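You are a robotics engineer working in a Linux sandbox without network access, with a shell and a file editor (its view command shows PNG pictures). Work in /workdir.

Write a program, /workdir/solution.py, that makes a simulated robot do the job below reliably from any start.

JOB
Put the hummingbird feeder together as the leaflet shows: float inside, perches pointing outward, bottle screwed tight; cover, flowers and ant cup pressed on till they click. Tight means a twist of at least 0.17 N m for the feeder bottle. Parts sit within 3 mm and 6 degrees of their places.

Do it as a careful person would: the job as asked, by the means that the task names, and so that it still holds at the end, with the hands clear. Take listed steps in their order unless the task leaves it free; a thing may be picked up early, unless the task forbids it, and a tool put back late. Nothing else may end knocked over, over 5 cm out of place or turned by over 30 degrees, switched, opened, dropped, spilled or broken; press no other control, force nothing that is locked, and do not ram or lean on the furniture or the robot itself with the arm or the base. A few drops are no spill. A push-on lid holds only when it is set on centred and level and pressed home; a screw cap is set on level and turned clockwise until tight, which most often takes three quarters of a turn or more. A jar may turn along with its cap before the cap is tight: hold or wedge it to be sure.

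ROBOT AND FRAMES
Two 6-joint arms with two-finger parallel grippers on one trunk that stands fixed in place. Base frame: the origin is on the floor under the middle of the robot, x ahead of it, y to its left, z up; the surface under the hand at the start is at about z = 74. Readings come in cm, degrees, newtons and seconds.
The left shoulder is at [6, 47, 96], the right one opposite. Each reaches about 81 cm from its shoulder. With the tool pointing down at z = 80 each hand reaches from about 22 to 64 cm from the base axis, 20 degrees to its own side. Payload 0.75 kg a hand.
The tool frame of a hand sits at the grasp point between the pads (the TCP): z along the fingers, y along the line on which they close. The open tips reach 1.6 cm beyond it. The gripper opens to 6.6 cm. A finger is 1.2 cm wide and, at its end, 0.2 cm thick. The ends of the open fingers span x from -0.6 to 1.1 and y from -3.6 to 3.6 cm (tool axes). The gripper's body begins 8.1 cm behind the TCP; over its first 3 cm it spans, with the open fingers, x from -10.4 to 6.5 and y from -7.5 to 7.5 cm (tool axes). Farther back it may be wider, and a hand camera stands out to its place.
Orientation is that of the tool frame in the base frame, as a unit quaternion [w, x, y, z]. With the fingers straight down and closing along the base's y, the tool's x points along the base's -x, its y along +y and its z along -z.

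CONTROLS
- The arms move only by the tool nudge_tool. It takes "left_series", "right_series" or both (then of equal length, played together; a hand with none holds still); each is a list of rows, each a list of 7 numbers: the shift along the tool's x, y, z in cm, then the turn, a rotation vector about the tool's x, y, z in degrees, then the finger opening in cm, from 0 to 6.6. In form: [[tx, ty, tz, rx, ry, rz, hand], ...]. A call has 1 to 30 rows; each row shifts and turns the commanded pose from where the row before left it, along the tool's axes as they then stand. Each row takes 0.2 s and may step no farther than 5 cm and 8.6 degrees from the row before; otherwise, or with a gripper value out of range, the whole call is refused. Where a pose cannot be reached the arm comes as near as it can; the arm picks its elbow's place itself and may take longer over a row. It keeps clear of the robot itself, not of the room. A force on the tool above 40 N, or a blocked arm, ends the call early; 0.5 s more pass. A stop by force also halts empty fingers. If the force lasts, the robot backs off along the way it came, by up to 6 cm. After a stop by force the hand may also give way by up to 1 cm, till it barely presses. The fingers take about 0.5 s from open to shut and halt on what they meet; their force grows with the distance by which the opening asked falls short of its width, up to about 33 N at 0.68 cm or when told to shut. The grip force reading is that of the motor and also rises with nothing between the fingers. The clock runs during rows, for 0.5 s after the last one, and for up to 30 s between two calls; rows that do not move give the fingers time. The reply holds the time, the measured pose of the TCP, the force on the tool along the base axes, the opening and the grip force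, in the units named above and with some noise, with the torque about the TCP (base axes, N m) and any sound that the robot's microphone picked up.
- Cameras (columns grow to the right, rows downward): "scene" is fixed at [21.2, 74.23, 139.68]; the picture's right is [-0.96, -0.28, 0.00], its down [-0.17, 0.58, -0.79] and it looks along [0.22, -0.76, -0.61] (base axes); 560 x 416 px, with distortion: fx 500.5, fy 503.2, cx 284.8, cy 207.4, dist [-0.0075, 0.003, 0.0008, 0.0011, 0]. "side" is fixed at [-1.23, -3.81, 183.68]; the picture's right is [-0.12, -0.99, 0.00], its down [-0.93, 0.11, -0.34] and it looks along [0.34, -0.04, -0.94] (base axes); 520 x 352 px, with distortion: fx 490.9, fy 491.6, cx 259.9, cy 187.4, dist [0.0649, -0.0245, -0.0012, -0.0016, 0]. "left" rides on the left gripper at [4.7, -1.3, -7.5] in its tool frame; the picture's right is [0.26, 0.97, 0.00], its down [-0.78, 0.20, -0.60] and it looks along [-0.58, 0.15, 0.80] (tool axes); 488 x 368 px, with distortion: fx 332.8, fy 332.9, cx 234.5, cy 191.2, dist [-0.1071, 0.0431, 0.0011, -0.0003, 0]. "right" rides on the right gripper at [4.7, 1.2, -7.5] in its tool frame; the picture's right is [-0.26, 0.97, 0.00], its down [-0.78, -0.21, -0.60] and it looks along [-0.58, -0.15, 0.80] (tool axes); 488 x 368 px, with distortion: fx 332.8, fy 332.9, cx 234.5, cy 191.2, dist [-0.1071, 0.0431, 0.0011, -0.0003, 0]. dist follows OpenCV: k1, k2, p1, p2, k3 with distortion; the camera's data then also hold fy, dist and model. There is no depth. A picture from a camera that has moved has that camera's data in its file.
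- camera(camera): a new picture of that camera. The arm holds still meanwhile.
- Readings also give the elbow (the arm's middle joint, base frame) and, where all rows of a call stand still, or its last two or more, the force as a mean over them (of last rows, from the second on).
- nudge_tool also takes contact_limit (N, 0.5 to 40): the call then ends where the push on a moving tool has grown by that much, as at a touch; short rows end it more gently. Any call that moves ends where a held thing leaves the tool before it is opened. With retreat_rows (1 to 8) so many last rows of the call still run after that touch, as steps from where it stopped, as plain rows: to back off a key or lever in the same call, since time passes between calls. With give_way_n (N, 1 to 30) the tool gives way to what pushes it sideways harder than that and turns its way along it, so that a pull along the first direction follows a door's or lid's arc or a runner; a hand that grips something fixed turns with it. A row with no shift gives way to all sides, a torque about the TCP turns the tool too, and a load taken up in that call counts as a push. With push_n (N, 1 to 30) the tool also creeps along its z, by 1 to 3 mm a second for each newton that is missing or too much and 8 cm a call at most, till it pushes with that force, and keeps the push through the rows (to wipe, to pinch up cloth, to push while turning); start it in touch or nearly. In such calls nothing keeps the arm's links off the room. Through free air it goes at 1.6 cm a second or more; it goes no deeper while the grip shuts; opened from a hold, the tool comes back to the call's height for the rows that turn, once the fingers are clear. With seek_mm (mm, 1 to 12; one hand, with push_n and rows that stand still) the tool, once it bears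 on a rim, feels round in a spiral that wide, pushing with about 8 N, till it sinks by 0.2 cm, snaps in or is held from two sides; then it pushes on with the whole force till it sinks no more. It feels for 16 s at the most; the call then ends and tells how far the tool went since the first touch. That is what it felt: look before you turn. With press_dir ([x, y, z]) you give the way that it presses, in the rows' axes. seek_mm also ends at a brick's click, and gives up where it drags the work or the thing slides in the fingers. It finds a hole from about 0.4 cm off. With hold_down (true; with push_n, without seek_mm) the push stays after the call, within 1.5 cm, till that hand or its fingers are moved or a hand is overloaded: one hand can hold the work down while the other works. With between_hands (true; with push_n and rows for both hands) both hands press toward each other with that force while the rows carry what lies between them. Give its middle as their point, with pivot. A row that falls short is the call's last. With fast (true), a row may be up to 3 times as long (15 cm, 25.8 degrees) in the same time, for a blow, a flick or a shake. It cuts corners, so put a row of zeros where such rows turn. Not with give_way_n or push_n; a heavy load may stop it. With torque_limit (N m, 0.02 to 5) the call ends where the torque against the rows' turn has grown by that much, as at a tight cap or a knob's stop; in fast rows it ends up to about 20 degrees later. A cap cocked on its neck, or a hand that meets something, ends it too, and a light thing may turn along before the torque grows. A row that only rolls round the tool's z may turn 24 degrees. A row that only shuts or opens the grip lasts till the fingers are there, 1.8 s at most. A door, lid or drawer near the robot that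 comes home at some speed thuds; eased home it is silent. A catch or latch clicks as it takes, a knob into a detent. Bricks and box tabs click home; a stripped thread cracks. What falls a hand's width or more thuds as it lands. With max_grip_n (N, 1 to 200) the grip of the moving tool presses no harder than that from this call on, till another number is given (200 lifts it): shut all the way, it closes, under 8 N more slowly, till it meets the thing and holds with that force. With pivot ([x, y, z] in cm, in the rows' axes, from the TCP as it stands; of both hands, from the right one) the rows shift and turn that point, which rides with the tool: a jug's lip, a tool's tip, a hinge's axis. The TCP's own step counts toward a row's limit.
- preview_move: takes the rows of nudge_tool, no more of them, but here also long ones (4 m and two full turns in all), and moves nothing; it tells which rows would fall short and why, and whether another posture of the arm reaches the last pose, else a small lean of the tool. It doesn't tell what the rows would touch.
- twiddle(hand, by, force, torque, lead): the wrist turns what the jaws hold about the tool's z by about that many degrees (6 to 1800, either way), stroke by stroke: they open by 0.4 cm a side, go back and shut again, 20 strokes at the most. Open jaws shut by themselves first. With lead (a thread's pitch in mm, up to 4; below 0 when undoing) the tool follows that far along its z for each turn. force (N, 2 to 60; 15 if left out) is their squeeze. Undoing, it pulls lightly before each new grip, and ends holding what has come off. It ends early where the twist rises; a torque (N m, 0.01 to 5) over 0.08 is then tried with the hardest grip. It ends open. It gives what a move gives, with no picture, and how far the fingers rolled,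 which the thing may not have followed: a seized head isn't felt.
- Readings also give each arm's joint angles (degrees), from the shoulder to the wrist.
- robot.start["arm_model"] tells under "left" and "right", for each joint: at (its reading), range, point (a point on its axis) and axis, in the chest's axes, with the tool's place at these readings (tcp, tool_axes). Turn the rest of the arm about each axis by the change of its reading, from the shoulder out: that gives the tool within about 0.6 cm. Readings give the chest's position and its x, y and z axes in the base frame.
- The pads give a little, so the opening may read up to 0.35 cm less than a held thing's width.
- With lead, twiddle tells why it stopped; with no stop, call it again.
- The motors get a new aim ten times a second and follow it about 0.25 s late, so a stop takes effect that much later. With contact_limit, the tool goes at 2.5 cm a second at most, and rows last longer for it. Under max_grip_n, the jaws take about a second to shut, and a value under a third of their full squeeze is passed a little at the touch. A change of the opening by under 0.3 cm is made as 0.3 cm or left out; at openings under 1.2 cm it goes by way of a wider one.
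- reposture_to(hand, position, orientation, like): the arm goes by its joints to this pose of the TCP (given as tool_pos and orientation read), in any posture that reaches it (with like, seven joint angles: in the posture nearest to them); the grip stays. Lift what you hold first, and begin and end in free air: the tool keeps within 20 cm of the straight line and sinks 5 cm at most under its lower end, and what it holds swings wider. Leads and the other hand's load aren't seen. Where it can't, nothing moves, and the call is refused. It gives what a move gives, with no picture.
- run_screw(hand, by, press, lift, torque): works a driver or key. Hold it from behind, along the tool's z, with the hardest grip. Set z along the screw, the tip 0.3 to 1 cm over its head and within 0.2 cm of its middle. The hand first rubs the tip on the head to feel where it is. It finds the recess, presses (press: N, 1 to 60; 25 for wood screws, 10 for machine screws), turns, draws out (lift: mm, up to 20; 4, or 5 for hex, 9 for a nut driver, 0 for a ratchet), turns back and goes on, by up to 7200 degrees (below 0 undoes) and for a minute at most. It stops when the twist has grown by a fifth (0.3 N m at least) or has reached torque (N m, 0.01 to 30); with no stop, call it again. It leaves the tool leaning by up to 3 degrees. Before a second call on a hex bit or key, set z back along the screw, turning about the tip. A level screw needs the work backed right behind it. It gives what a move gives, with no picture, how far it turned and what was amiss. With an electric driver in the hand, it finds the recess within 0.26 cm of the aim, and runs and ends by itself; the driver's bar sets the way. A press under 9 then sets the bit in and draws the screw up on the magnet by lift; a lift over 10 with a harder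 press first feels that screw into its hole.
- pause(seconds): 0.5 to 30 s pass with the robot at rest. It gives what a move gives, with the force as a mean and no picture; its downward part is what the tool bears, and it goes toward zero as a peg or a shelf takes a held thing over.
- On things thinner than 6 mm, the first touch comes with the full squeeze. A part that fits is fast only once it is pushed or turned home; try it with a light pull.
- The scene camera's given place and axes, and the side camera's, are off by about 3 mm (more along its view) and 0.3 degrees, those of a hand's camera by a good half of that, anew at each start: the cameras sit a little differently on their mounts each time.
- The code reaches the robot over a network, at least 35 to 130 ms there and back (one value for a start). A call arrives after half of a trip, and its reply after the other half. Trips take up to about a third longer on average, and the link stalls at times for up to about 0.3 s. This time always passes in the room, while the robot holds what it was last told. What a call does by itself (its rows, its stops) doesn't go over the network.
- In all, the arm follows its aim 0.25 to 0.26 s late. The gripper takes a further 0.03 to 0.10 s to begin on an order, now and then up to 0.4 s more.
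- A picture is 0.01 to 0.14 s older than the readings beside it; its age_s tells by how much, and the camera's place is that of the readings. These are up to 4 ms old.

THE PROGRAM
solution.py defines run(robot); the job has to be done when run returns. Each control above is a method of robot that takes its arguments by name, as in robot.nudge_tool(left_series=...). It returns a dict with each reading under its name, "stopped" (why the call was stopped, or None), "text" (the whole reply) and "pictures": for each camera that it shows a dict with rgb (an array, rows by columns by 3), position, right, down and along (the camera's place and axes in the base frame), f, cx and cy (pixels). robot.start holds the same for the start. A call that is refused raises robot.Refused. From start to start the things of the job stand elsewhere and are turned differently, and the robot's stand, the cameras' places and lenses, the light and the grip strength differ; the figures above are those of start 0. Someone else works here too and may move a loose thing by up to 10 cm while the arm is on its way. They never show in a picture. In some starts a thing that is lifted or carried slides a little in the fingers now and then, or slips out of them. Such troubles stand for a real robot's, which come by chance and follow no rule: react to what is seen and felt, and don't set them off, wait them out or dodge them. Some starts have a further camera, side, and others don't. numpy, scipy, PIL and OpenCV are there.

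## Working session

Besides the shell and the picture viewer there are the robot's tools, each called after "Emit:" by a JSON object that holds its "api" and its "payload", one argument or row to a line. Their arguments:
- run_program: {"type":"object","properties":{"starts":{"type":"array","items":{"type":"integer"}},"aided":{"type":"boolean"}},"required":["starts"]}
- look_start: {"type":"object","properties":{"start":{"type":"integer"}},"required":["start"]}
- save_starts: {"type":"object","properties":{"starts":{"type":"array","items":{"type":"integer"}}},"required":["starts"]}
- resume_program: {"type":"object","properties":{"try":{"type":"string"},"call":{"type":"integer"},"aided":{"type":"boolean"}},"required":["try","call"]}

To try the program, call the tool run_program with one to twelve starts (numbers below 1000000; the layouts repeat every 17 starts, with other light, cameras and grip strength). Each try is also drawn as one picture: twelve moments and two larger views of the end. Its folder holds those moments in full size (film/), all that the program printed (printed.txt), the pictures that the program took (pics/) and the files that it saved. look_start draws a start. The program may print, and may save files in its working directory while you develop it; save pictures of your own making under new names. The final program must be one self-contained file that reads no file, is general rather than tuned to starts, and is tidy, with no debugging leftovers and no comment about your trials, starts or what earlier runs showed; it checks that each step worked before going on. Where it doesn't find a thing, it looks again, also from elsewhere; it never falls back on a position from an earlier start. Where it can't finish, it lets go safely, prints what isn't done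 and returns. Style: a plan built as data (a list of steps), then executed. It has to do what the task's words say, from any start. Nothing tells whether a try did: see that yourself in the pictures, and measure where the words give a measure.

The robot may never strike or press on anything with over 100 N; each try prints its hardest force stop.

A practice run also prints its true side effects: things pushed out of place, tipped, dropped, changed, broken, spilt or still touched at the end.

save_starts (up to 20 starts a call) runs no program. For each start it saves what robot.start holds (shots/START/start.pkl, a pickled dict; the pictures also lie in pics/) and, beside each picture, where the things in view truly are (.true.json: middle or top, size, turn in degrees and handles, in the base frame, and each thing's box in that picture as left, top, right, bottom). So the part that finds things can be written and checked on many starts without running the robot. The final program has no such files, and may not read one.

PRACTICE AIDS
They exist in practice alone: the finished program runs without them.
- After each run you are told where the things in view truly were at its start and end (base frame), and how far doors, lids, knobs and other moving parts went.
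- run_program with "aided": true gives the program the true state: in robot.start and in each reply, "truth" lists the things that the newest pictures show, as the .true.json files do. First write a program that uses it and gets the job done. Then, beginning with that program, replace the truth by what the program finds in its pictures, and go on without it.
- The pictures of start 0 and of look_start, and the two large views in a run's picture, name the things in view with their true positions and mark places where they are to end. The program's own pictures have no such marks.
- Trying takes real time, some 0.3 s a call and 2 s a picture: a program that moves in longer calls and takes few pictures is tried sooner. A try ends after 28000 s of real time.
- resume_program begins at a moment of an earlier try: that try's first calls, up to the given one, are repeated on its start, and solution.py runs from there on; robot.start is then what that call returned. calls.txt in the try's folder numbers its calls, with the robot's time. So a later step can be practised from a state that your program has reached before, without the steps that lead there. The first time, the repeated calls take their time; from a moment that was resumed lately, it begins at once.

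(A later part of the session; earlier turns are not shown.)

```bash
cd /workdir && cat src/00_geometry.py src/10_parts.py
```

```text
"""Assembles the hummingbird feeder with two arms and their hand cameras.

Lengths are in cm, angles in degrees; poses are 4 x 4 matrices in the base frame.
"""
import itertools
from collections import Counter
from dataclasses import dataclass, field
from functools import cache

import cv2
import numpy as np
from scipy.spatial.transform import Rotation

X, Y, Z = np.eye(3)
TABLE = 74.0
OPEN = 6.6


class Trouble(Exception):
    """A move or a step did not work out."""


# ---------------------------------------------------------------- geometry

def norm(v):
    return np.linalg.norm(v, axis=-1)


def unit(v):
    return v / (norm(v)[..., None] + 1e-12)


def angle_between(a, b):
    return np.degrees(np.arccos(np.clip((unit(a) * unit(b)).sum(-1), -1, 1)))


def rot(vector):
    """The poses that turn by these rotation vectors."""
    vector = np.asarray(vector, float)
    poses = np.tile(np.eye(4), vector.shape[:-1] + (1, 1))
    turned = Rotation.from_rotvec(np.radians(vector).reshape(-1, 3)).as_matrix()
    poses[..., :3, :3] = turned.reshape(vector.shape + (3,))
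    return poses


def rotvec(poses):
    turned = Rotation.from_matrix(poses[..., :3, :3].reshape(-1, 3, 3))
    return np.degrees(turned.as_rotvec()).reshape(poses.shape[:-2] + (3,))


def turn(axis, angle):
    return rot(np.multiply.outer(angle, axis))


def shift(vector):
    vector = np.asarray(vector, float)
    poses = np.tile(np.eye(4), vector.shape[:-1] + (1, 1))
    poses[..., :3, 3] = vector
    return poses


def pose_from(axes, position):
    pose = shift(position)
    pose[:3, :3] = Rotation.from_matrix(np.transpose(axes)).as_matrix()
    return pose


def origin(pose):
    return pose[..., :3, 3]


def axis_of(pose):
    return pose[..., :3, 2]


def inv(pose):
    return np.linalg.inv(pose)


def apply(pose, points):
    return np.atleast_2d(points) @ np.swapaxes(pose[..., :3, :3], -1, -2) + pose[..., None, :3, 3]


def twisted(pose, twist):
    """The pose shifted by twist[:3] and turned about its origin by twist[3:]."""
    return shift(origin(pose) + twist[..., :3]) @ rot(twist[..., 3:]) @ shift(-origin(pose)) @ pose


def twist_to(pose, goal):
    return np.concatenate([origin(goal) - origin(pose), rotvec(goal @ inv(pose))], -1)


def aligned(pose, have, want):
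    """The pose turned about its origin by the least turn that brings one direction to another."""
    return twisted(pose, np.r_[0, 0, 0, unit(np.cross(have, want)) * angle_between(have, want)])


def grid(*axes):
    return np.array(list(itertools.product(*axes)), float)


def box(xs, ys, zs):
    return grid(xs, ys, zs)


def bevelled(xs, ys, zs, bevel):
    limits = np.array([xs, ys, zs], float)
    return np.vstack([box(*limits + np.outer(1 - axis, [bevel, -bevel])) for axis in np.eye(3)])


def lathe(*profile, sides=32):
    """Corner points of a round solid with this profile of (radius, height)."""
    around = np.linspace(0, 2 * np.pi, sides, endpoint=False)
    return np.vstack([np.c_[r * np.cos(around), r * np.sin(around), np.full(sides, z)] for r, z in profile])


def about_z(count):
    return turn(Z, np.arange(count) * 360 / count)


def around(solid, count):
    return list(apply(about_z(count), solid))


FACES = np.vstack([unit(lathe((1, -1), (1, 0), (1, 1), sides=16)), Z, -Z])


class Shape:
    """A union of convex solids, each given by its corner points."""

    def __init__(self, solids):
        self.solids = solids
        self.points = np.vstack(solids)
        self.support = np.array([(solid @ FACES.T).max(0) for solid in solids])
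        self.low, self.high = self.points.min(0), self.points.max(0)
        self.centre = (self.low + self.high) / 2
        self.radius = norm(self.points - self.centre).max()

    def distance(self, points):
        """Signed distance of the points; beyond a few cm only a lower bound."""
        distance = np.maximum(points - self.high, self.low - points).max(-1)
        near = distance < 5
        heights = points[near] @ FACES.T
        distance[near] = np.min([(heights - support).max(-1) for support in self.support], 0)
        return distance
# ---------------------------------------------------------------- the parts

@dataclass(eq=False)
class Grip:
    """A place to pinch a part: the fingers close through `centre` along one of the `axes`.

    Their tips reach `depth` past it, from any side in steps of `step` degrees.
    A grip that is not `firm` serves to carry a part, but not to push it into its seat.
    """
    centre: tuple
    axes: list
    width: float
    depth: float
    cost: float = 0.0
    step: float = 7.5
    firm: bool = True

    @property
    def gap(self):
        return min(self.width + (1.3 if self.firm else 0.9), OPEN)


@dataclass(eq=False)
class Kind:
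    """What a kind of thing looks like, how it can lie and how it can be held.

    `rests` are the turns in which it lies on a table, the usual one first; `topples` pairs further
    turns in which it may be let go with those in which it then comes to rest.
    """
    name: str
    colour: str
    solids: list
    count: int = 1
    symmetry: int = 0
    patches: dict = field(default_factory=dict)
    rests: list = field(default_factory=lambda: [np.eye(4)])
    topples: list = field(default_factory=list)
    grips: list = field(default_factory=list)
    bulk: list = None

    def __post_init__(self):
        self.looks = Shape(self.solids)
        self.bulk = Shape(self.bulk or self.solids)
        steady = [rest for rest in self.rests if apply(rest, self.bulk.points)[:, 2].max() < 8]
        self.drops = [(rest, rest) for rest in steady] + self.topples


ANY_WAY = list(about_z(24)[:12, :3, 1])
LUGS = around(box((5.7, 8.4), (-0.89, 0.89), (0, 1.8)), 4)

BASE = Kind(
    'base', 'red', [lathe((5.96, 0), (5.99, 2.6), sides=64)] + LUGS, symmetry=4,
    patches={'dark': around(box((7.07, 7.94), (-0.435, 0.435), [1.8]), 4)},
    bulk=[lathe((5.9, 0), (5.9, 0.3)), lathe((0.2, 0), (0.2, 2.6))] + LUGS
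    + around(box((5.6, 5.98), (-1.15, 1.15), (0, 2.6)), 16))

FLOAT_ASLANT = turn(Y, 132.8)
FLOAT = Kind(
    'float', 'white', [lathe((1.9, 0), (2.1, 0.2), (2.1, 0.33)), lathe((0.74, 0.3), (0.74, 1.8))],
    patches={'dark': [lathe((0.4, 1.76), sides=24)]},
    rests=[np.eye(4), FLOAT_ASLANT, turn(Y, 180)],
    topples=[(turn(Y, 35), np.eye(4)), (turn(Y, 60), np.eye(4)), (turn(Y, 110), FLOAT_ASLANT)],
    grips=[Grip((0, 0, 1.3), ANY_WAY, 1.45, 0.55), Grip((0, 0, 0.25), ANY_WAY, 4.2, 0.55, cost=2, firm=False)])

COVER = Kind(
    'cover', 'red', [lathe((6.2, 0.75), (6.2, 1.07), sides=64), lathe((1.95, 0.7), (1.95, 3.0)),
                     lathe((5.55, 0), (5.55, 0.7), sides=64)], symmetry=4,
    patches={'dark': around(lathe((0.414, 1.07), sides=24) + 4.3 * X, 4)},
    grips=[Grip((0, 0, 2.3), ANY_WAY, 3.9, 0.7)])

FLOWER_DOWN = turn(Y, 68) @ turn(Z, 36)
FLOWER = Kind(
    'flower', 'yellow', [lathe((0.72, 0.92), (0.72, 2.4), sides=16), lathe((0.34, 0), (0.39, 0.1), (0.39, 1), sides=16)]
    + around(lathe((0.58, 2.12), (0.58, 2.47), sides=16) + 0.725 * X, 5), count=4, symmetry=5,
    patches={'dark': [lathe((0.19, 2.5), sides=16)]},
    rests=[np.eye(4), FLOWER_DOWN, turn(Y, 180)],
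    topples=[(turn(Y, 30) @ FLOWER_DOWN, FLOWER_DOWN)],
    grips=[Grip((0, 0, 2.3), list(about_z(10)[:5, :3, 0]), 2.48, 0.6),
           Grip((0, 0, 2.3), list(about_z(10)[:5, :3, 1]), 2.54, 0.6, cost=0.5),
           Grip((0, 0, 1.35), list(about_z(10)[:5, :3, 1]), 1.42, 0.35, cost=2, firm=False)])

NOSE_DOWN, NOSE_UP, ON_SIDE = turn(Y, 37.8), turn(Y, -90), turn(Y, -17) @ turn(X, [90, -90])
PERCH = Kind(
    'perch', 'green', [bevelled((-0.68, 0.68), (-0.68, 0.68), (-0.8, 0.8), 0.07),
                       bevelled((-0.39, 0.39), (-0.39, 0.39), (-2.3, 0), 0.05),
                       apply(shift(0.32 * Z) @ turn(Y, 90), lathe((0.205, 0), (0.205, 3.31), sides=12)),
                       apply(shift([3.31, 0, 0.32]) @ turn(X, 90), lathe((0.21, -1.5), (0.21, 1.5), sides=12))],
    count=4, symmetry=1,
    rests=[NOSE_DOWN, turn(X, 180), NOSE_UP, *ON_SIDE],
    topples=[(turn(Y, pitch), NOSE_DOWN) for pitch in (10, -14, 60)] + [(turn(Y, -112), NOSE_UP)],
    grips=[Grip((0, 0, 0), [Y], 1.3, 0.5, step=5),
           Grip((0, 0, 0), [Y], 1.3, 0.1, cost=1, step=10, firm=False),
           Grip((0, 0, -1.65), [X, Y], 0.75, 0.25, cost=2, step=10, firm=False),
           Grip((1.9, 0, 0.32), list(turn(X, np.arange(0, 180, 15))[:, :3, 1]), 0.4, 0.4, cost=3.5, step=15, firm=False)])

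BOTTLE = Kind(
    'bottle', 'pink', [lathe((1.15, 2.1), (2.28, 3.34), (2.58, 3.95), (2.58, 10.8), (2.25, 11.34), (1.47, 11.7))],
    patches={'red': [lathe((1.57, 11.58), (1.57, 11.68)), lathe((0.48, 11.7), (0.48, 12.68), sides=16)],
             'white': [lathe((1.24, 0), (1.24, 2.1))]},
    bulk=[lathe((1.4, 2.25), (2.6, 3.6), (2.6, 11.2), (1.55, 11.8)), lathe((1.27, 0), (1.27, 2.3)),
          lathe((0.46, 11.7), (0.46, 12.7))],
    rests=[np.eye(4), turn(Y, 90)],
    grips=[Grip((0, 0, height), ANY_WAY, 5.2, 0.9) for height in (7.0, 8.5, 10.0)])

CUP = Kind(
    'ant cup', 'red', [lathe((2.3, 0), (2.3, 1.86))],
    bulk=[lathe((2.3, 0), (2.3, 1.86)), lathe((0.9, 0), (0.9, 2.4), (0.6, 3.2), (0.1, 3.7))],
    rests=[np.eye(4), turn(Y, 141), turn(Y, 90)],
    topples=[(turn(Y, 45), np.eye(4))],
    grips=[Grip((0, 0, 1.1), ANY_WAY, 4.6, 0.6)])


def covered_base(seat):
    """The base with the cover pressed on in this pose, as one kind of thing."""
    def seated(solids):
        return [apply(seat, solid) for solid in solids]

    return Kind('feeder', 'red', BASE.solids + seated(COVER.solids[:2]), symmetry=4,
                patches={'dark': BASE.patches['dark'] + seated(COVER.patches['dark'] + [lathe((1.35, 3.0))])},
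                grips=[Grip(apply(seat, np.array(grip.centre))[0], grip.axes, grip.width, grip.depth) for grip in COVER.grips])


PARTS = [BASE, COVER, BOTTLE, CUP, FLOWER, PERCH, FLOAT]

BLOCKS = [Kind('block', 'tan', [box((-length / 2, length / 2), (-width / 2, width / 2), (0, height))], symmetry=2)
          for length, width, height in ((20, 7, 1.8), (16, 4, 1.6), (7, 7, 1.8))]


@dataclass(eq=False)
class Joint:
    """How a kind of part is put on.

    It may sit in any of the `seats`, which are given on the base or on the cover, in any of `spins` turns;
    it goes `depth` deep and is pressed with `force` newtons at the most.
    """
    kind: Kind
    seats: np.ndarray
    spins: int
    depth: float
    force: float
    clicks: bool = False
    on_cover: bool = False

    def has_entered(self, height):
        return height < max(self.depth - 0.4, 0.6 * self.depth)


FLOAT_ON_PIN = Joint(FLOAT, shift([0.4 * Z]), 24, 2.2, 0)
COVER_ON_BASE = Joint(COVER, shift([2.02 * Z]), 4, 0.65, 32, clicks=True)
FLOWER_IN_COVER = Joint(FLOWER, about_z(4) @ shift([4.3, 0, 0.15]), 20, 0.92, 27, clicks=True, on_cover=True)
PERCH_IN_LUG = Joint(PERCH, about_z(4) @ shift([7.5, 0, 2.57]), 1, 1.52, 10)
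BOTTLE_IN_NECK = Joint(BOTTLE, shift([3.95 * Z]), 24, 1.07, 5)
CUP_ON_STUD = Joint(CUP, shift([14.86 * Z]), 24, 1.0, 32, clicks=True)


class Thing:
    """A thing in the room. Its place is kept relative to what holds it: a hand, a part, or nothing."""

    def __init__(self, kind, pose):
        self.kind, self.holder, self.place, self.lost = kind, None, pose, False

    @property
    def pose(self):
        return self.place if self.holder is None else self.holder.pose @ self.place

    @pose.setter
    def pose(self, pose):
        self.place = pose if self.holder is None else inv(self.holder.pose) @ pose

    @property
    def centre(self):
        return apply(self.pose, self.kind.looks.centre)[0]

    @property
    def lies_oddly(self):
        return self.kind is not BOTTLE and angle_between(self.pose[2, :3], self.kind.rests[0][2, :3]) > 15

    def give_to(self, holder):
        pose, self.holder = self.pose, holder
        self.pose = pose

    def is_on(self, other):
        return self is other or self.holder is other or isinstance(self.holder, Thing) and self.holder.is_on(other)

    def distance(self, points):
        return self.kind.bulk.distance(apply(inv(self.pose), points))


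def fixture(name, xs, ys, zs, pose=np.eye(4)):
    return Thing(Kind(name, None, [box(xs, ys, zs)]), pose)
```

```bash
cd /workdir && cat src/20_arm.py src/30_vision.py
```

```text
# ---------------------------------------------------------------- the arms

LINKS = [(Z, (0, 0, 0)), (Y, (6, 0, 30)), (Y, (0, 0, 30)), (Z, (0, 0, 0)), (Y, (0, 0, 0)), (Z, (0, 0, 20))]
JOINT_LOW = np.array([-120, -70, 22, -165, 14, -168])
JOINT_HIGH = np.array([120, 66, 160, 165, 120, 168])
DOWN = turn(Y, 180)
PAD = np.array([0.28, 0, 1.55])
STIFFNESS = np.array([5, 4.9, 7.5, 5, 7, 5])
JERKY = np.array([0, 0, 0.5, 0.5, 0, 0.5])
CALIBRATION_SPREAD = np.repeat([2.5, 2.5, 0.15, 0.2, 0.05], 3)


def finger(gap, side, z):
    """Cross-section of a finger at this z of the tool."""
    root = np.clip((PAD[2] - z) / 6.05, 0, 1)
    across = gap / 2 + np.array([0.25 * root, 0.25 + 2.45 * root])
    return grid(np.linspace(-0.3 - 0.75 * root, 0.87 + 1.25 * root, 3), side * across, [z])


HAND_BODY = np.vstack([
    grid((-3.5, -1, 1.5), np.linspace(-7.5, 7.5, 7), (-10.8, -8.1)),
    grid((3.8, 6.5), (-2.5, 0, 2.5), (-10, -6.5)),
    grid((-10.4, -8.2, -6), (-2.4, 2.4), (-11, -8.5)),
    grid((-13.5, -10, -6), (-2.4, 2.4), (-16, -11.3)),
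    grid((-4, 0, 4), (-4, 4), (-23, -20, -17, -14))])


@cache
def finger_points(gap):
    levels = (*np.linspace(1.6, -2, 11), -2.6, -3.4, -4.5, -6.2)
    return np.vstack([finger(gap, side, z) for side in (-1, 1) for z in levels])


class Arm:
    """One arm with its hand camera.

    Joint angles are always those that the motors read. `error` holds what separates them from the
    truth: six joint offsets, the camera's shift and turn on its mount, and a shift of the shoulder.
    """

    def __init__(self, robot, hand):
        self.robot, self.hand = robot, hand
        self.side = 1 if hand == 'left' else -1
        self.shoulder = np.array([6, 47 * self.side, 96.0])
        self.mount = pose_from(np.array([[0.256 * self.side, 0.9666, 0], [-0.776, 0.205 * self.side, -0.5965],
                                         [-0.5765, 0.1525 * self.side, 0.8026]]), [4.7, -1.25 * self.side, -7.57])
        lens = robot.start['pictures'][hand]
        self.lens = np.array([[lens['f'], 0, lens['cx']], [0, lens['fy'], lens['cy']], [0, 0, 1]])
        self.picture_size = np.array(lens['rgb'].shape[1::-1])
        self.cast = np.ones(3, np.float32)
        self.error, self.strained, self.tip = np.zeros(15), np.zeros(6), PAD
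        self.sounds = Counter()
        self.read(robot.start)
        self.opening = min(self.gap, OPEN)
        self.aim = self.q - np.mean(self.play(self.q), 0)

    # kinematics

    def chain(self, q):
        """The nominal frames of the six joints and of the tool."""
        frames = [shift(self.shoulder)]
        for (axis, link), angle in zip(LINKS, np.moveaxis(q, -1, 0)):
            frames.append(frames[-1] @ turn(axis, angle) @ shift(link))
        return frames

    def angles(self, pose):
        """The nominal joint angles for a pose of the tool; NaN where it is out of reach."""
        wrist = origin(pose) - 20 * axis_of(pose) - self.shoulder
        upper, bend, span = np.hypot(6, 30), np.arctan2(6, 30), norm(wrist)
        with np.errstate(invalid='ignore'):
            lean = np.arctan2(norm(wrist[..., :2]), wrist[..., 2]) - np.arccos((36 + span ** 2) / (2 * upper * span))
            elbow = np.pi - np.arccos((upper ** 2 + 900 - span ** 2) / (60 * upper))
        arm = np.degrees([np.arctan2(wrist[..., 1], wrist[..., 0]), lean - bend, elbow + bend])
        hand = turn(Y, -np.nan_to_num(arm[1] + arm[2])) @ turn(Z, -arm[0]) @ pose
        rest = np.degrees([np.arctan2(hand[..., 1, 2], hand[..., 0, 2]), np.arccos(np.clip(hand[..., 2, 2], -1, 1)),
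                           np.arctan2(hand[..., 2, 1], -hand[..., 2, 0])])
        return np.moveaxis(np.concatenate([arm, rest]), 0, -1)

    def tool(self, q):
        return shift(self.error[12:]) @ self.chain(q + self.error[:6])[-1]

    def solve(self, pose):
        """The readings at which the tool truly has this pose; NaN where it is out of reach."""
        q = self.angles(shift(-self.error[12:]) @ pose) - self.error[:6]
        return np.where(((q > JOINT_LOW) & (q < JOINT_HIGH)).all(-1)[..., None], q, np.nan)

    @property
    def pose(self):
        return self.tool(self.q)

    @property
    def rest(self):
        """The posture in which the arm is out of the way."""
        return self.solve(shift([30, 55 * self.side, 102]) @ DOWN)

    @property
    def eye(self):
        """The camera's pose in the tool's frame."""
        return self.mount @ shift(self.error[6:9]) @ rot(self.error[9:12])

    def error_effects(self, q, point):
        """How each entry of `error` shifts and turns a point that rides with the camera."""
        frames = self.chain(q + self.error[:6])
        camera = frames[-1] @ self.eye
        hinges = [(frame[:3, :3] @ axis, origin(frame)) for frame, (axis, _) in zip(frames, LINKS)]
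        hinges += [(axis, origin(camera)) for axis in camera[:3, :3].T]
        turns = [np.r_[np.radians(np.cross(axis, point - at)), axis] for axis, at in hinges]
        shifts = [np.r_[axis, 0, 0, 0] for axis in (*camera[:3, :3].T, X, Y, Z)]
        return np.array(turns[:6] + shifts[:3] + turns[6:] + shifts[3:]).T

    # motion

    @staticmethod
    def play(q):
        """How far each joint rests from its aim after rising and after falling: sag and friction."""
        reach = 30.6 * np.sin(np.radians(q[1] + 11.3)) + 30 * np.sin(np.radians(q[1] + q[2])) - 26
        return (np.array([-0.09, 0.25 + 0.01 * reach, 0.0, -0.13, -0.14, -0.1]),
                np.array([0.09, 1.0 + 0.043 * reach, 0.7, 0.13, 0.14, 0.1]))

    def read(self, reply):
        w, x, y, z = reply[self.hand + '_orientation']
        tool = pose_from(Rotation.from_quat([x, y, z, w]).as_matrix().T, reply[self.hand + '_tool_pos'])
        self.q = self.angles(tool)
        self.gap = reply[self.hand + '_finger_gap']
        self.force, self.torque = (np.array(reply[self.hand + name]) for name in ('_force', '_ft_torque'))
        self.reply = reply

    def send(self, rows, **options):
        """Plays rows of six numbers with the present finger opening."""
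        series = [[float(value) for value in (*row, self.opening)] for row in rows]
        self.read(self.robot.nudge_tool(**{self.hand + '_series': series}, **options))
        self.aim = np.clip(self.aim, *(self.q + self.strained - self.play(self.q)[::-1]))
        self.sounds.update(str(self.reply.get('heard')).split(', '))
        return self.reply

    def insist(self, rows):
        """Plays rows that have to run to their end."""
        reply = self.send(rows)
        if reply['stopped'] or any('out of reach' in key for key in reply):
            self.aim = self.q - np.mean(self.play(self.q), 0)
            raise Trouble(f"the {self.hand} arm was stopped: {reply['stopped'] or 'out of reach'}")

    def follow(self, path, stride=4.0):
        """Moves through the postures of a path, aiming past each by the play of the joints."""
        aims, at, heading = [self.aim], self.q, np.zeros(6)
        for q in path:
            moving = np.abs(q - at) > 0.03
            heading, at = np.where(moving, np.sign(q - at), heading), np.where(moving, q, at)
            last, aim = aims[-1], np.where(moving, q - np.where(heading > 0, *self.play(q)), aims[-1])
            if not heading[1]:
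                aim[1] = q[1] - np.mean(self.play(q), 0)[1]
            poses = self.chain(np.linspace(last, aim, 9))[-1]
            travel = 8 * twist_to(poses[:-1], poses[1:])
            count = max(norm(travel[:, :3]).max() / stride, norm(travel[:, 3:]).max() / 8, np.abs(aim - last).max() / 9)
            aims += list(np.linspace(last, aim, int(count) + 2)[1:])
        poses = self.chain(np.array(aims))[-1]
        steps = inv(poses[:-1]) @ poses[1:]
        rows = np.c_[origin(steps), rotvec(steps)]
        self.strained = np.zeros(6)
        for first in range(0, len(rows), 30):
            self.aim = aims[min(first + 30, len(rows))]
            self.insist(rows[first:first + 30])
        self.aim = np.where(heading != 0, self.q - np.where(heading > 0, *self.play(self.q)), self.aim)

    def line(self, goal):
        """Postures along the straight way of the tool to a pose."""
        travel = twist_to(self.pose, goal)
        count = int(max(norm(travel[:3]), norm(travel[3:]) / 4)) + 1
        return self.solve(twisted(self.pose, np.outer(np.arange(1, count + 1) / count, travel)))

    def slide(self, goal):
        path = self.line(goal)
        if np.isnan(path).any():
            raise Trouble(f'the {self.hand} arm cannot reach that far')
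        self.follow(path)

    def retreat(self, goal):
        """Slides toward a pose as far as the arm reaches."""
        path = self.line(goal)
        if np.isfinite(path[0, 0]):
            self.follow(path[np.isfinite(path[:, 0]).cumprod() > 0])

    def finely(self, goal, spared=JERKY):
        """A posture for a goal close by that spares the joints which move in jerks."""
        q = self.solve(goal)
        if np.isnan(q).any():
            raise Trouble(f'the {self.hand} arm cannot reach that far')
        posture = np.where(np.abs(q - self.q) < spared, self.q, q)
        for joints, axes in (([0, 1, 4], [0, 1, 2]), ([0, 4], [0, 1])):
            tip = apply(self.tool(posture), self.tip)[0]
            slopes, miss = self.error_effects(posture, tip)[np.ix_(axes, joints)], (apply(goal, self.tip)[0] - tip)[axes]
            posture[joints] += slopes.T @ np.linalg.solve(slopes @ slopes.T + 0.004 * np.eye(len(axes)), miss)
            if not -0.5 < posture[1] - self.q[1] < 0.05:
                break
            posture[1] = self.q[1]
        return posture

    def miss(self, goal):
        return apply(goal, self.tip)[0] - apply(self.pose, self.tip)[0]

    def settle(self, goal, tolerance):
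        """Corrects the place of the tip by the readings: sideways to this tolerance, in height only roughly."""
        for _ in range(5):
            miss = self.miss(goal)
            level = -0.2 < miss[2] < 0.35
            if level and norm(miss[:2]) < tolerance:
                return
            self.follow([self.finely(shift(-miss[2] * level * Z) @ goal, 2.5 * JERKY)])

    def aim_at(self, aim):
        poses = self.chain(np.linspace(self.aim, aim, 3))[-1]
        steps = inv(poses[:-1]) @ poses[1:]
        self.insist(np.c_[origin(steps), rotvec(steps)])
        self.aim = aim

    def yielding(self, force, torque):
        """How far the soft joints give under this force and torque at the tip."""
        slopes = self.error_effects(self.q, apply(self.pose, self.tip)[0])[:, :6]
        return np.r_[force * np.degrees(0.01), torque] @ slopes / STIFFNESS

    def lean(self, goal, force):
        """Aims at a pose close by in such a way that the tool presses down with this light force if it is held there.

        Only the loaded joints are aimed further; a plain aim beyond the pose would tilt the wrist.
        """
        q = self.finely(goal)
        rising, falling = self.play(q)
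        resting = np.clip(q - self.aim + self.strained, rising, falling)
        play = np.where(np.abs(q - self.q) < 0.03, resting, np.where(q > self.q, rising, falling))
        play[1] = rising[1]
        self.strained = self.yielding(-force * Z, np.zeros(3))
        self.aim_at(q - play + self.strained)

    def press(self, force, steps=1):
        """Steps toward a straight push of this force: the arm gives way to all else that it feels, except a twist."""
        for _ in range(steps):
            lever = (origin(self.pose) - apply(self.pose, self.tip)[0]) / 100
            change = 0.7 * self.yielding(self.force - force * Z, (self.torque + np.cross(lever, self.force)) * [1, 1, 0])
            self.aim_at(self.aim + change)
            self.strained = self.aim - self.q + np.mean(self.play(self.q), 0)

    def grip(self, opening):
        self.opening = float(np.clip(opening, 0, OPEN))
        self.send(np.zeros((1, 6)))
# ---------------------------------------------------------------- pictures

CONTRASTS = {'red': [(1, -0.6, -0.4)], 'pink': [(1, -0.6, -0.4), (0, 0, 0.4)], 'green': [(-0.8, 0.7, -0.2)],
             'yellow': [(0.5, 0.5, -1)], 'tan': [(1, 0, -1)], 'white': [(1 / 3,) * 3], 'dark': [(-1 / 3,) * 3]}
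RESTING = np.array([1.5, 1.5, 0.03, 0.2, 0.2, 15])
KNOWN = np.array([1.5, 1.5, 0.08, 1, 1, 15])
LOOSE = np.array([1.5, 1.5, 1.5, 8, 8, 15])
LEVEL = np.array([0.4, 0.4, 0.08, 0.15, 0.15, 2])
SEATED = np.array([0.06, 0.06, 0.06, 1, 1, 2])
HELD = np.array([0.1, 0.1, 0.1, 1.5, 1.5, 2])
SLID = np.array([0.4, 0.1, 0.4, 2, 6, 2])


def has_colour(pixels, colour):
    red, green, blue = np.moveaxis(pixels, -1, 0)
    level = np.maximum(np.maximum(red, green), blue) + 12
    warm, cool = (red - green) / level, (green - blue) / level
    if colour == 'red':
        return (warm > 0.3) & (cool < 0.15)
    if colour == 'pink':
        return (warm > 0.06) & (warm < 0.5) & (cool < 0.06) | (level > 250)
    if colour == 'green':
        return (cool - warm > 0.2) & (warm < -0.08) & (cool > 0.03)
    if colour == 'yellow':
        return (warm > 0) & (warm < 0.42) & (cool > 0.36)
    if colour == 'tan':
        return (warm > 0) & (warm + cool > 0.2) & (cool > 0.1) & (cool < 0.42)
    return (np.abs(warm) < 0.13) & (np.abs(cool) < 0.13) & (np.abs(warm + cool) < 0.22)


def sample(image, spots):
    spots = spots.astype(np.float32)
    return cv2.remap(image, spots[..., 0], spots[..., 1], cv2.INTER_LINEAR, borderMode=cv2.BORDER_REPLICATE)


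def project(lens, points):
    """Pixels of points given in the camera's frame."""
    return points[..., :2] / np.maximum(points[..., 2:], 0.5) * lens[[0, 1], [0, 1]] + lens[:2, 2]


def silhouette(lens, size, pose, solids):
    """The pixels covered by solids that have this pose in the camera's frame."""
    mask = np.zeros(size[::-1], np.uint8)
    for solid in solids:
        corners = np.clip(project(lens, apply(pose, solid)), -4000, 4000)
        cv2.fillConvexPoly(mask, cv2.convexHull(np.int32(np.round(corners * 16))), 1, shift=4)
    return mask


def grown(mask, pixels):
    return cv2.dilate(mask, cv2.getStructuringElement(cv2.MORPH_ELLIPSE, (2 * pixels + 1,) * 2))


def finger_mask(arm, gap):
    fingers = [np.vstack([finger(gap, side, z) for z in (PAD[2], -4.5, -6.2)]) for side in (-1, 1)]
    bumps = [box((0, 2.6), side * (gap / 2 + np.array([0, 2.2])), (-6.2, -4.4)) for side in (-1, 1)]
    return grown(silhouette(arm.lens, arm.picture_size, inv(arm.eye), fingers + bumps), 5)


class View:
    """A picture of a hand camera, freed of distortion and colour cast."""

    def __init__(self, arm, data):
        self.arm, self.lens, self.size = arm, arm.lens, arm.picture_size
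        camera = pose_from([data['right'], data['down'], data['along']], data['position'])
        self.q = arm.angles(camera @ inv(arm.mount))
        maps = cv2.initUndistortRectifyMap(self.lens, np.array(data['dist'], float), None, self.lens,
                                           tuple(map(int, self.size)), cv2.CV_32FC1)
        self.image = cv2.remap(cv2.GaussianBlur(data['rgb'] / arm.cast, (0, 0), 0.6), *maps, cv2.INTER_LINEAR)
        self.masks, self.blocked = {}, finger_mask(arm, arm.gap)
        self.blocked[:3] = self.blocked[-3:] = self.blocked[:, :3] = self.blocked[:, -3:] = 1

    @property
    def camera(self):
        return self.arm.tool(self.q) @ self.arm.eye

    def pixels(self, points):
        return project(self.lens, apply(inv(self.camera), points))

    def on_level(self, pixels, height):
        """Where the rays through these pixels meet a level plane."""
        camera = self.camera
        rays = np.concatenate([pixels, np.ones_like(pixels[..., :1])], -1) @ inv(self.lens).T @ camera[:3, :3].T
        return origin(camera) + rays * ((height - camera[2, 3]) / np.minimum(rays[..., 2], -1e-3))[..., None]

    def coloured(self, colour):
        """The pixels of a colour; white is grey that is clearly brighter than the table round it."""
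        if colour not in self.masks:
            mask = has_colour(self.image, colour)
            if colour == 'white':
                light = self.image.mean(2)
                table = np.where(mask & (self.blocked == 0), light, np.nan)[::4, ::4]
                table = np.uint8(np.nan_to_num(table, nan=np.nanmedian(np.r_[table.ravel(), 60])).clip(0, 255))
                span = int(np.clip(1.1 * self.lens[0, 0] / (self.camera[2, 3] - TABLE), 8, 60))
                mask &= light > 1.25 * cv2.resize(cv2.medianBlur(table, 2 * span + 1), light.shape[::-1])
            self.masks[colour] = cv2.morphologyEx(np.uint8(mask), cv2.MORPH_OPEN, np.ones((3, 3), np.uint8))
        return self.masks[colour]

    def covered(self, pose, solids):
        return silhouette(self.lens, self.size, inv(self.camera) @ pose, solids)

    def hiding(self, things, margin=3):
        """The pixels taken up by the fingers and these things."""
        mask = np.zeros_like(self.blocked)
        for thing in things:
            mask |= self.covered(thing.pose, thing.kind.bulk.solids)
        return grown(mask, margin) | self.blocked

    def outline(self, pose, solids):
        """Points along the outline of the solids, in the camera's frame, with their outward normals in the picture."""
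        pose, points, normals = inv(self.camera) @ pose, [], []
        for solid in solids:
            corners = apply(pose, solid)
            pixels = project(self.lens, corners)
            order = cv2.convexHull(pixels.astype(np.float32), returnPoints=False).ravel()
            order = np.r_[order, order[0]]
            sides = np.diff(pixels[order], axis=0)
            lengths = np.r_[0, np.cumsum(norm(sides))]
            marks = np.arange(1, lengths[-1], max(2.5, lengths[-1] / 400))
            points.append(np.transpose([np.interp(marks, lengths, values) for values in corners[order].T]))
            normals.append(unit(sides[:, ::-1] * [1, -1])[np.searchsorted(lengths, marks) - 1])
        points, normals = np.vstack(points), np.vstack(normals)
        if not len(points):
            return points, normals
        beyond = (project(self.lens, points) + 2 * normals)[:, None]
        keep = sample(silhouette(self.lens, self.size, pose, solids), beyond)[:, 0] == 0
        return points[keep], normals[keep]

    def edges(self, pixels, normals, colour, reach):
        """How far outward from each pixel the colour ends, and whether such an edge is there."""
        steps = np.arange(-reach - 3, reach + 3.1, 0.5)
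        strip = sample(self.image, pixels[:, None] + normals[:, None] * steps[:, None])
        level = strip @ np.float32(CONTRASTS[colour]).T
        drop = (level[:, 4:-8] - level[:, 8:-4]).max(-1)
        if colour == 'dark':
            drop *= level[:, 2:-10, 0] > 0.65 * level[:, 10:-2, 0]
        elif colour != 'white':
            inside = has_colour(strip, colour)
            shaded = inside | (strip.max(-1) < 12)
            drop *= (shaded[:, 2:-10] | shaded[:, 4:-8]) & ~(inside[:, 10:-2] & inside[:, 12:])
        steps = steps[6:-6]
        best = np.clip((drop * np.exp(-0.5 * (steps / reach) ** 2)).argmax(1), 1, len(steps) - 2)
        rows = np.arange(len(best))
        before, at, after = (norm(level[rows, best + k + 5] - level[rows, best + k + 7]) for k in (-1, 0, 1))
        fine = np.clip(0.5 * (before - after) / np.minimum(before - 2 * at + after, -1e-6), -1.5, 1.5)
        return steps[best] + 0.5 * fine, drop[rows, best] > 3

    def misfit(self, kind, pose, hidden, reach):
        """The picture's edges against a model: how they move with its pose, their offsets and which were found."""
        camera, result = self.camera, [np.zeros((0, 8))]
        for colour, solids in ((kind.colour, kind.solids), *kind.patches.items()):
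            points, normals = self.outline(pose, solids)
            if not len(points) or colour == 'dark' and axis_of(pose) @ unit(origin(camera) - origin(pose)) < 0.3:
                continue
            pixels = project(self.lens, points)
            offsets, found = self.edges(pixels, normals, colour, reach)
            free = sample(hidden, np.stack([pixels, pixels + normals * (offsets * found)[:, None]], 1)).max(1) == 0
            slope = np.c_[normals, -(normals * points[:, :2]).sum(1) / points[:, 2]] * self.lens[0, 0] / points[:, 2:]
            slope = slope @ camera[:3, :3].T
            lever = np.radians(np.cross(apply(camera, points) - origin(pose), slope))
            result.append(np.c_[slope, lever, offsets, found][free])
        return np.vstack(result)


@dataclass
class Match:
    """A fitted pose, how firmly the edges fix it, and the share and number of edge points that agree."""
    pose: np.ndarray
    firmness: np.ndarray
    share: float
    points: int
    score: float = 0.0


def fit(sights, kind, pose, spread, reaches=(8, 5, 3, 2, 2), axes=np.eye(3), worth=np.inf):
    """Fits a model to the edges in (view, hidden pixels) pairs.

    `spread` tells how far it may stray along and about the `axes`; the edges count as `worth` points at the most.
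    """
    start, both = pose, np.kron(np.eye(2), axes)
    prior = both @ np.diag(1 / np.square(spread)) @ both.T
    for reach in reaches:
        rows = np.vstack([view.misfit(kind, pose, hidden, reach) for view, hidden in sights])
        slopes, offsets, found, step = rows[:, :6], rows[:, 6], rows[:, 7], np.zeros(6)
        for _ in range(4):
            weights = found / (1 + ((offsets - slopes @ step) / max(reach / 3, 0.6)) ** 2) / max(reach / 3, 1) ** 2
            weights *= min(1, worth / (found.sum() + 1))
            firmness = (slopes.T * weights) @ slopes
            step = np.linalg.solve(firmness + prior, (slopes.T * weights) @ offsets - prior @ twist_to(start, pose))
        pose = twisted(pose, step)
    agree = int((found * (np.abs(offsets - slopes @ step) < 1.2)).sum())
    return Match(pose, firmness, agree / max(len(rows), 1), agree)


def remove_cast(arm, views):
    """Balances a camera's colours so that the table in front of the robot is grey."""
    spots = grid(np.arange(32, 48), np.arange(-40, 50), [TABLE])[:, None]
    pixels = np.vstack([sample(view.image, view.pixels(spots))[sample(view.blocked, view.pixels(spots)) == 0]
                        for view in views]) + 1
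    cast = np.median(pixels / pixels.mean(1, keepdims=True), axis=0)
    arm.cast = arm.cast * cast
    for view in views:
        view.image /= cast
```

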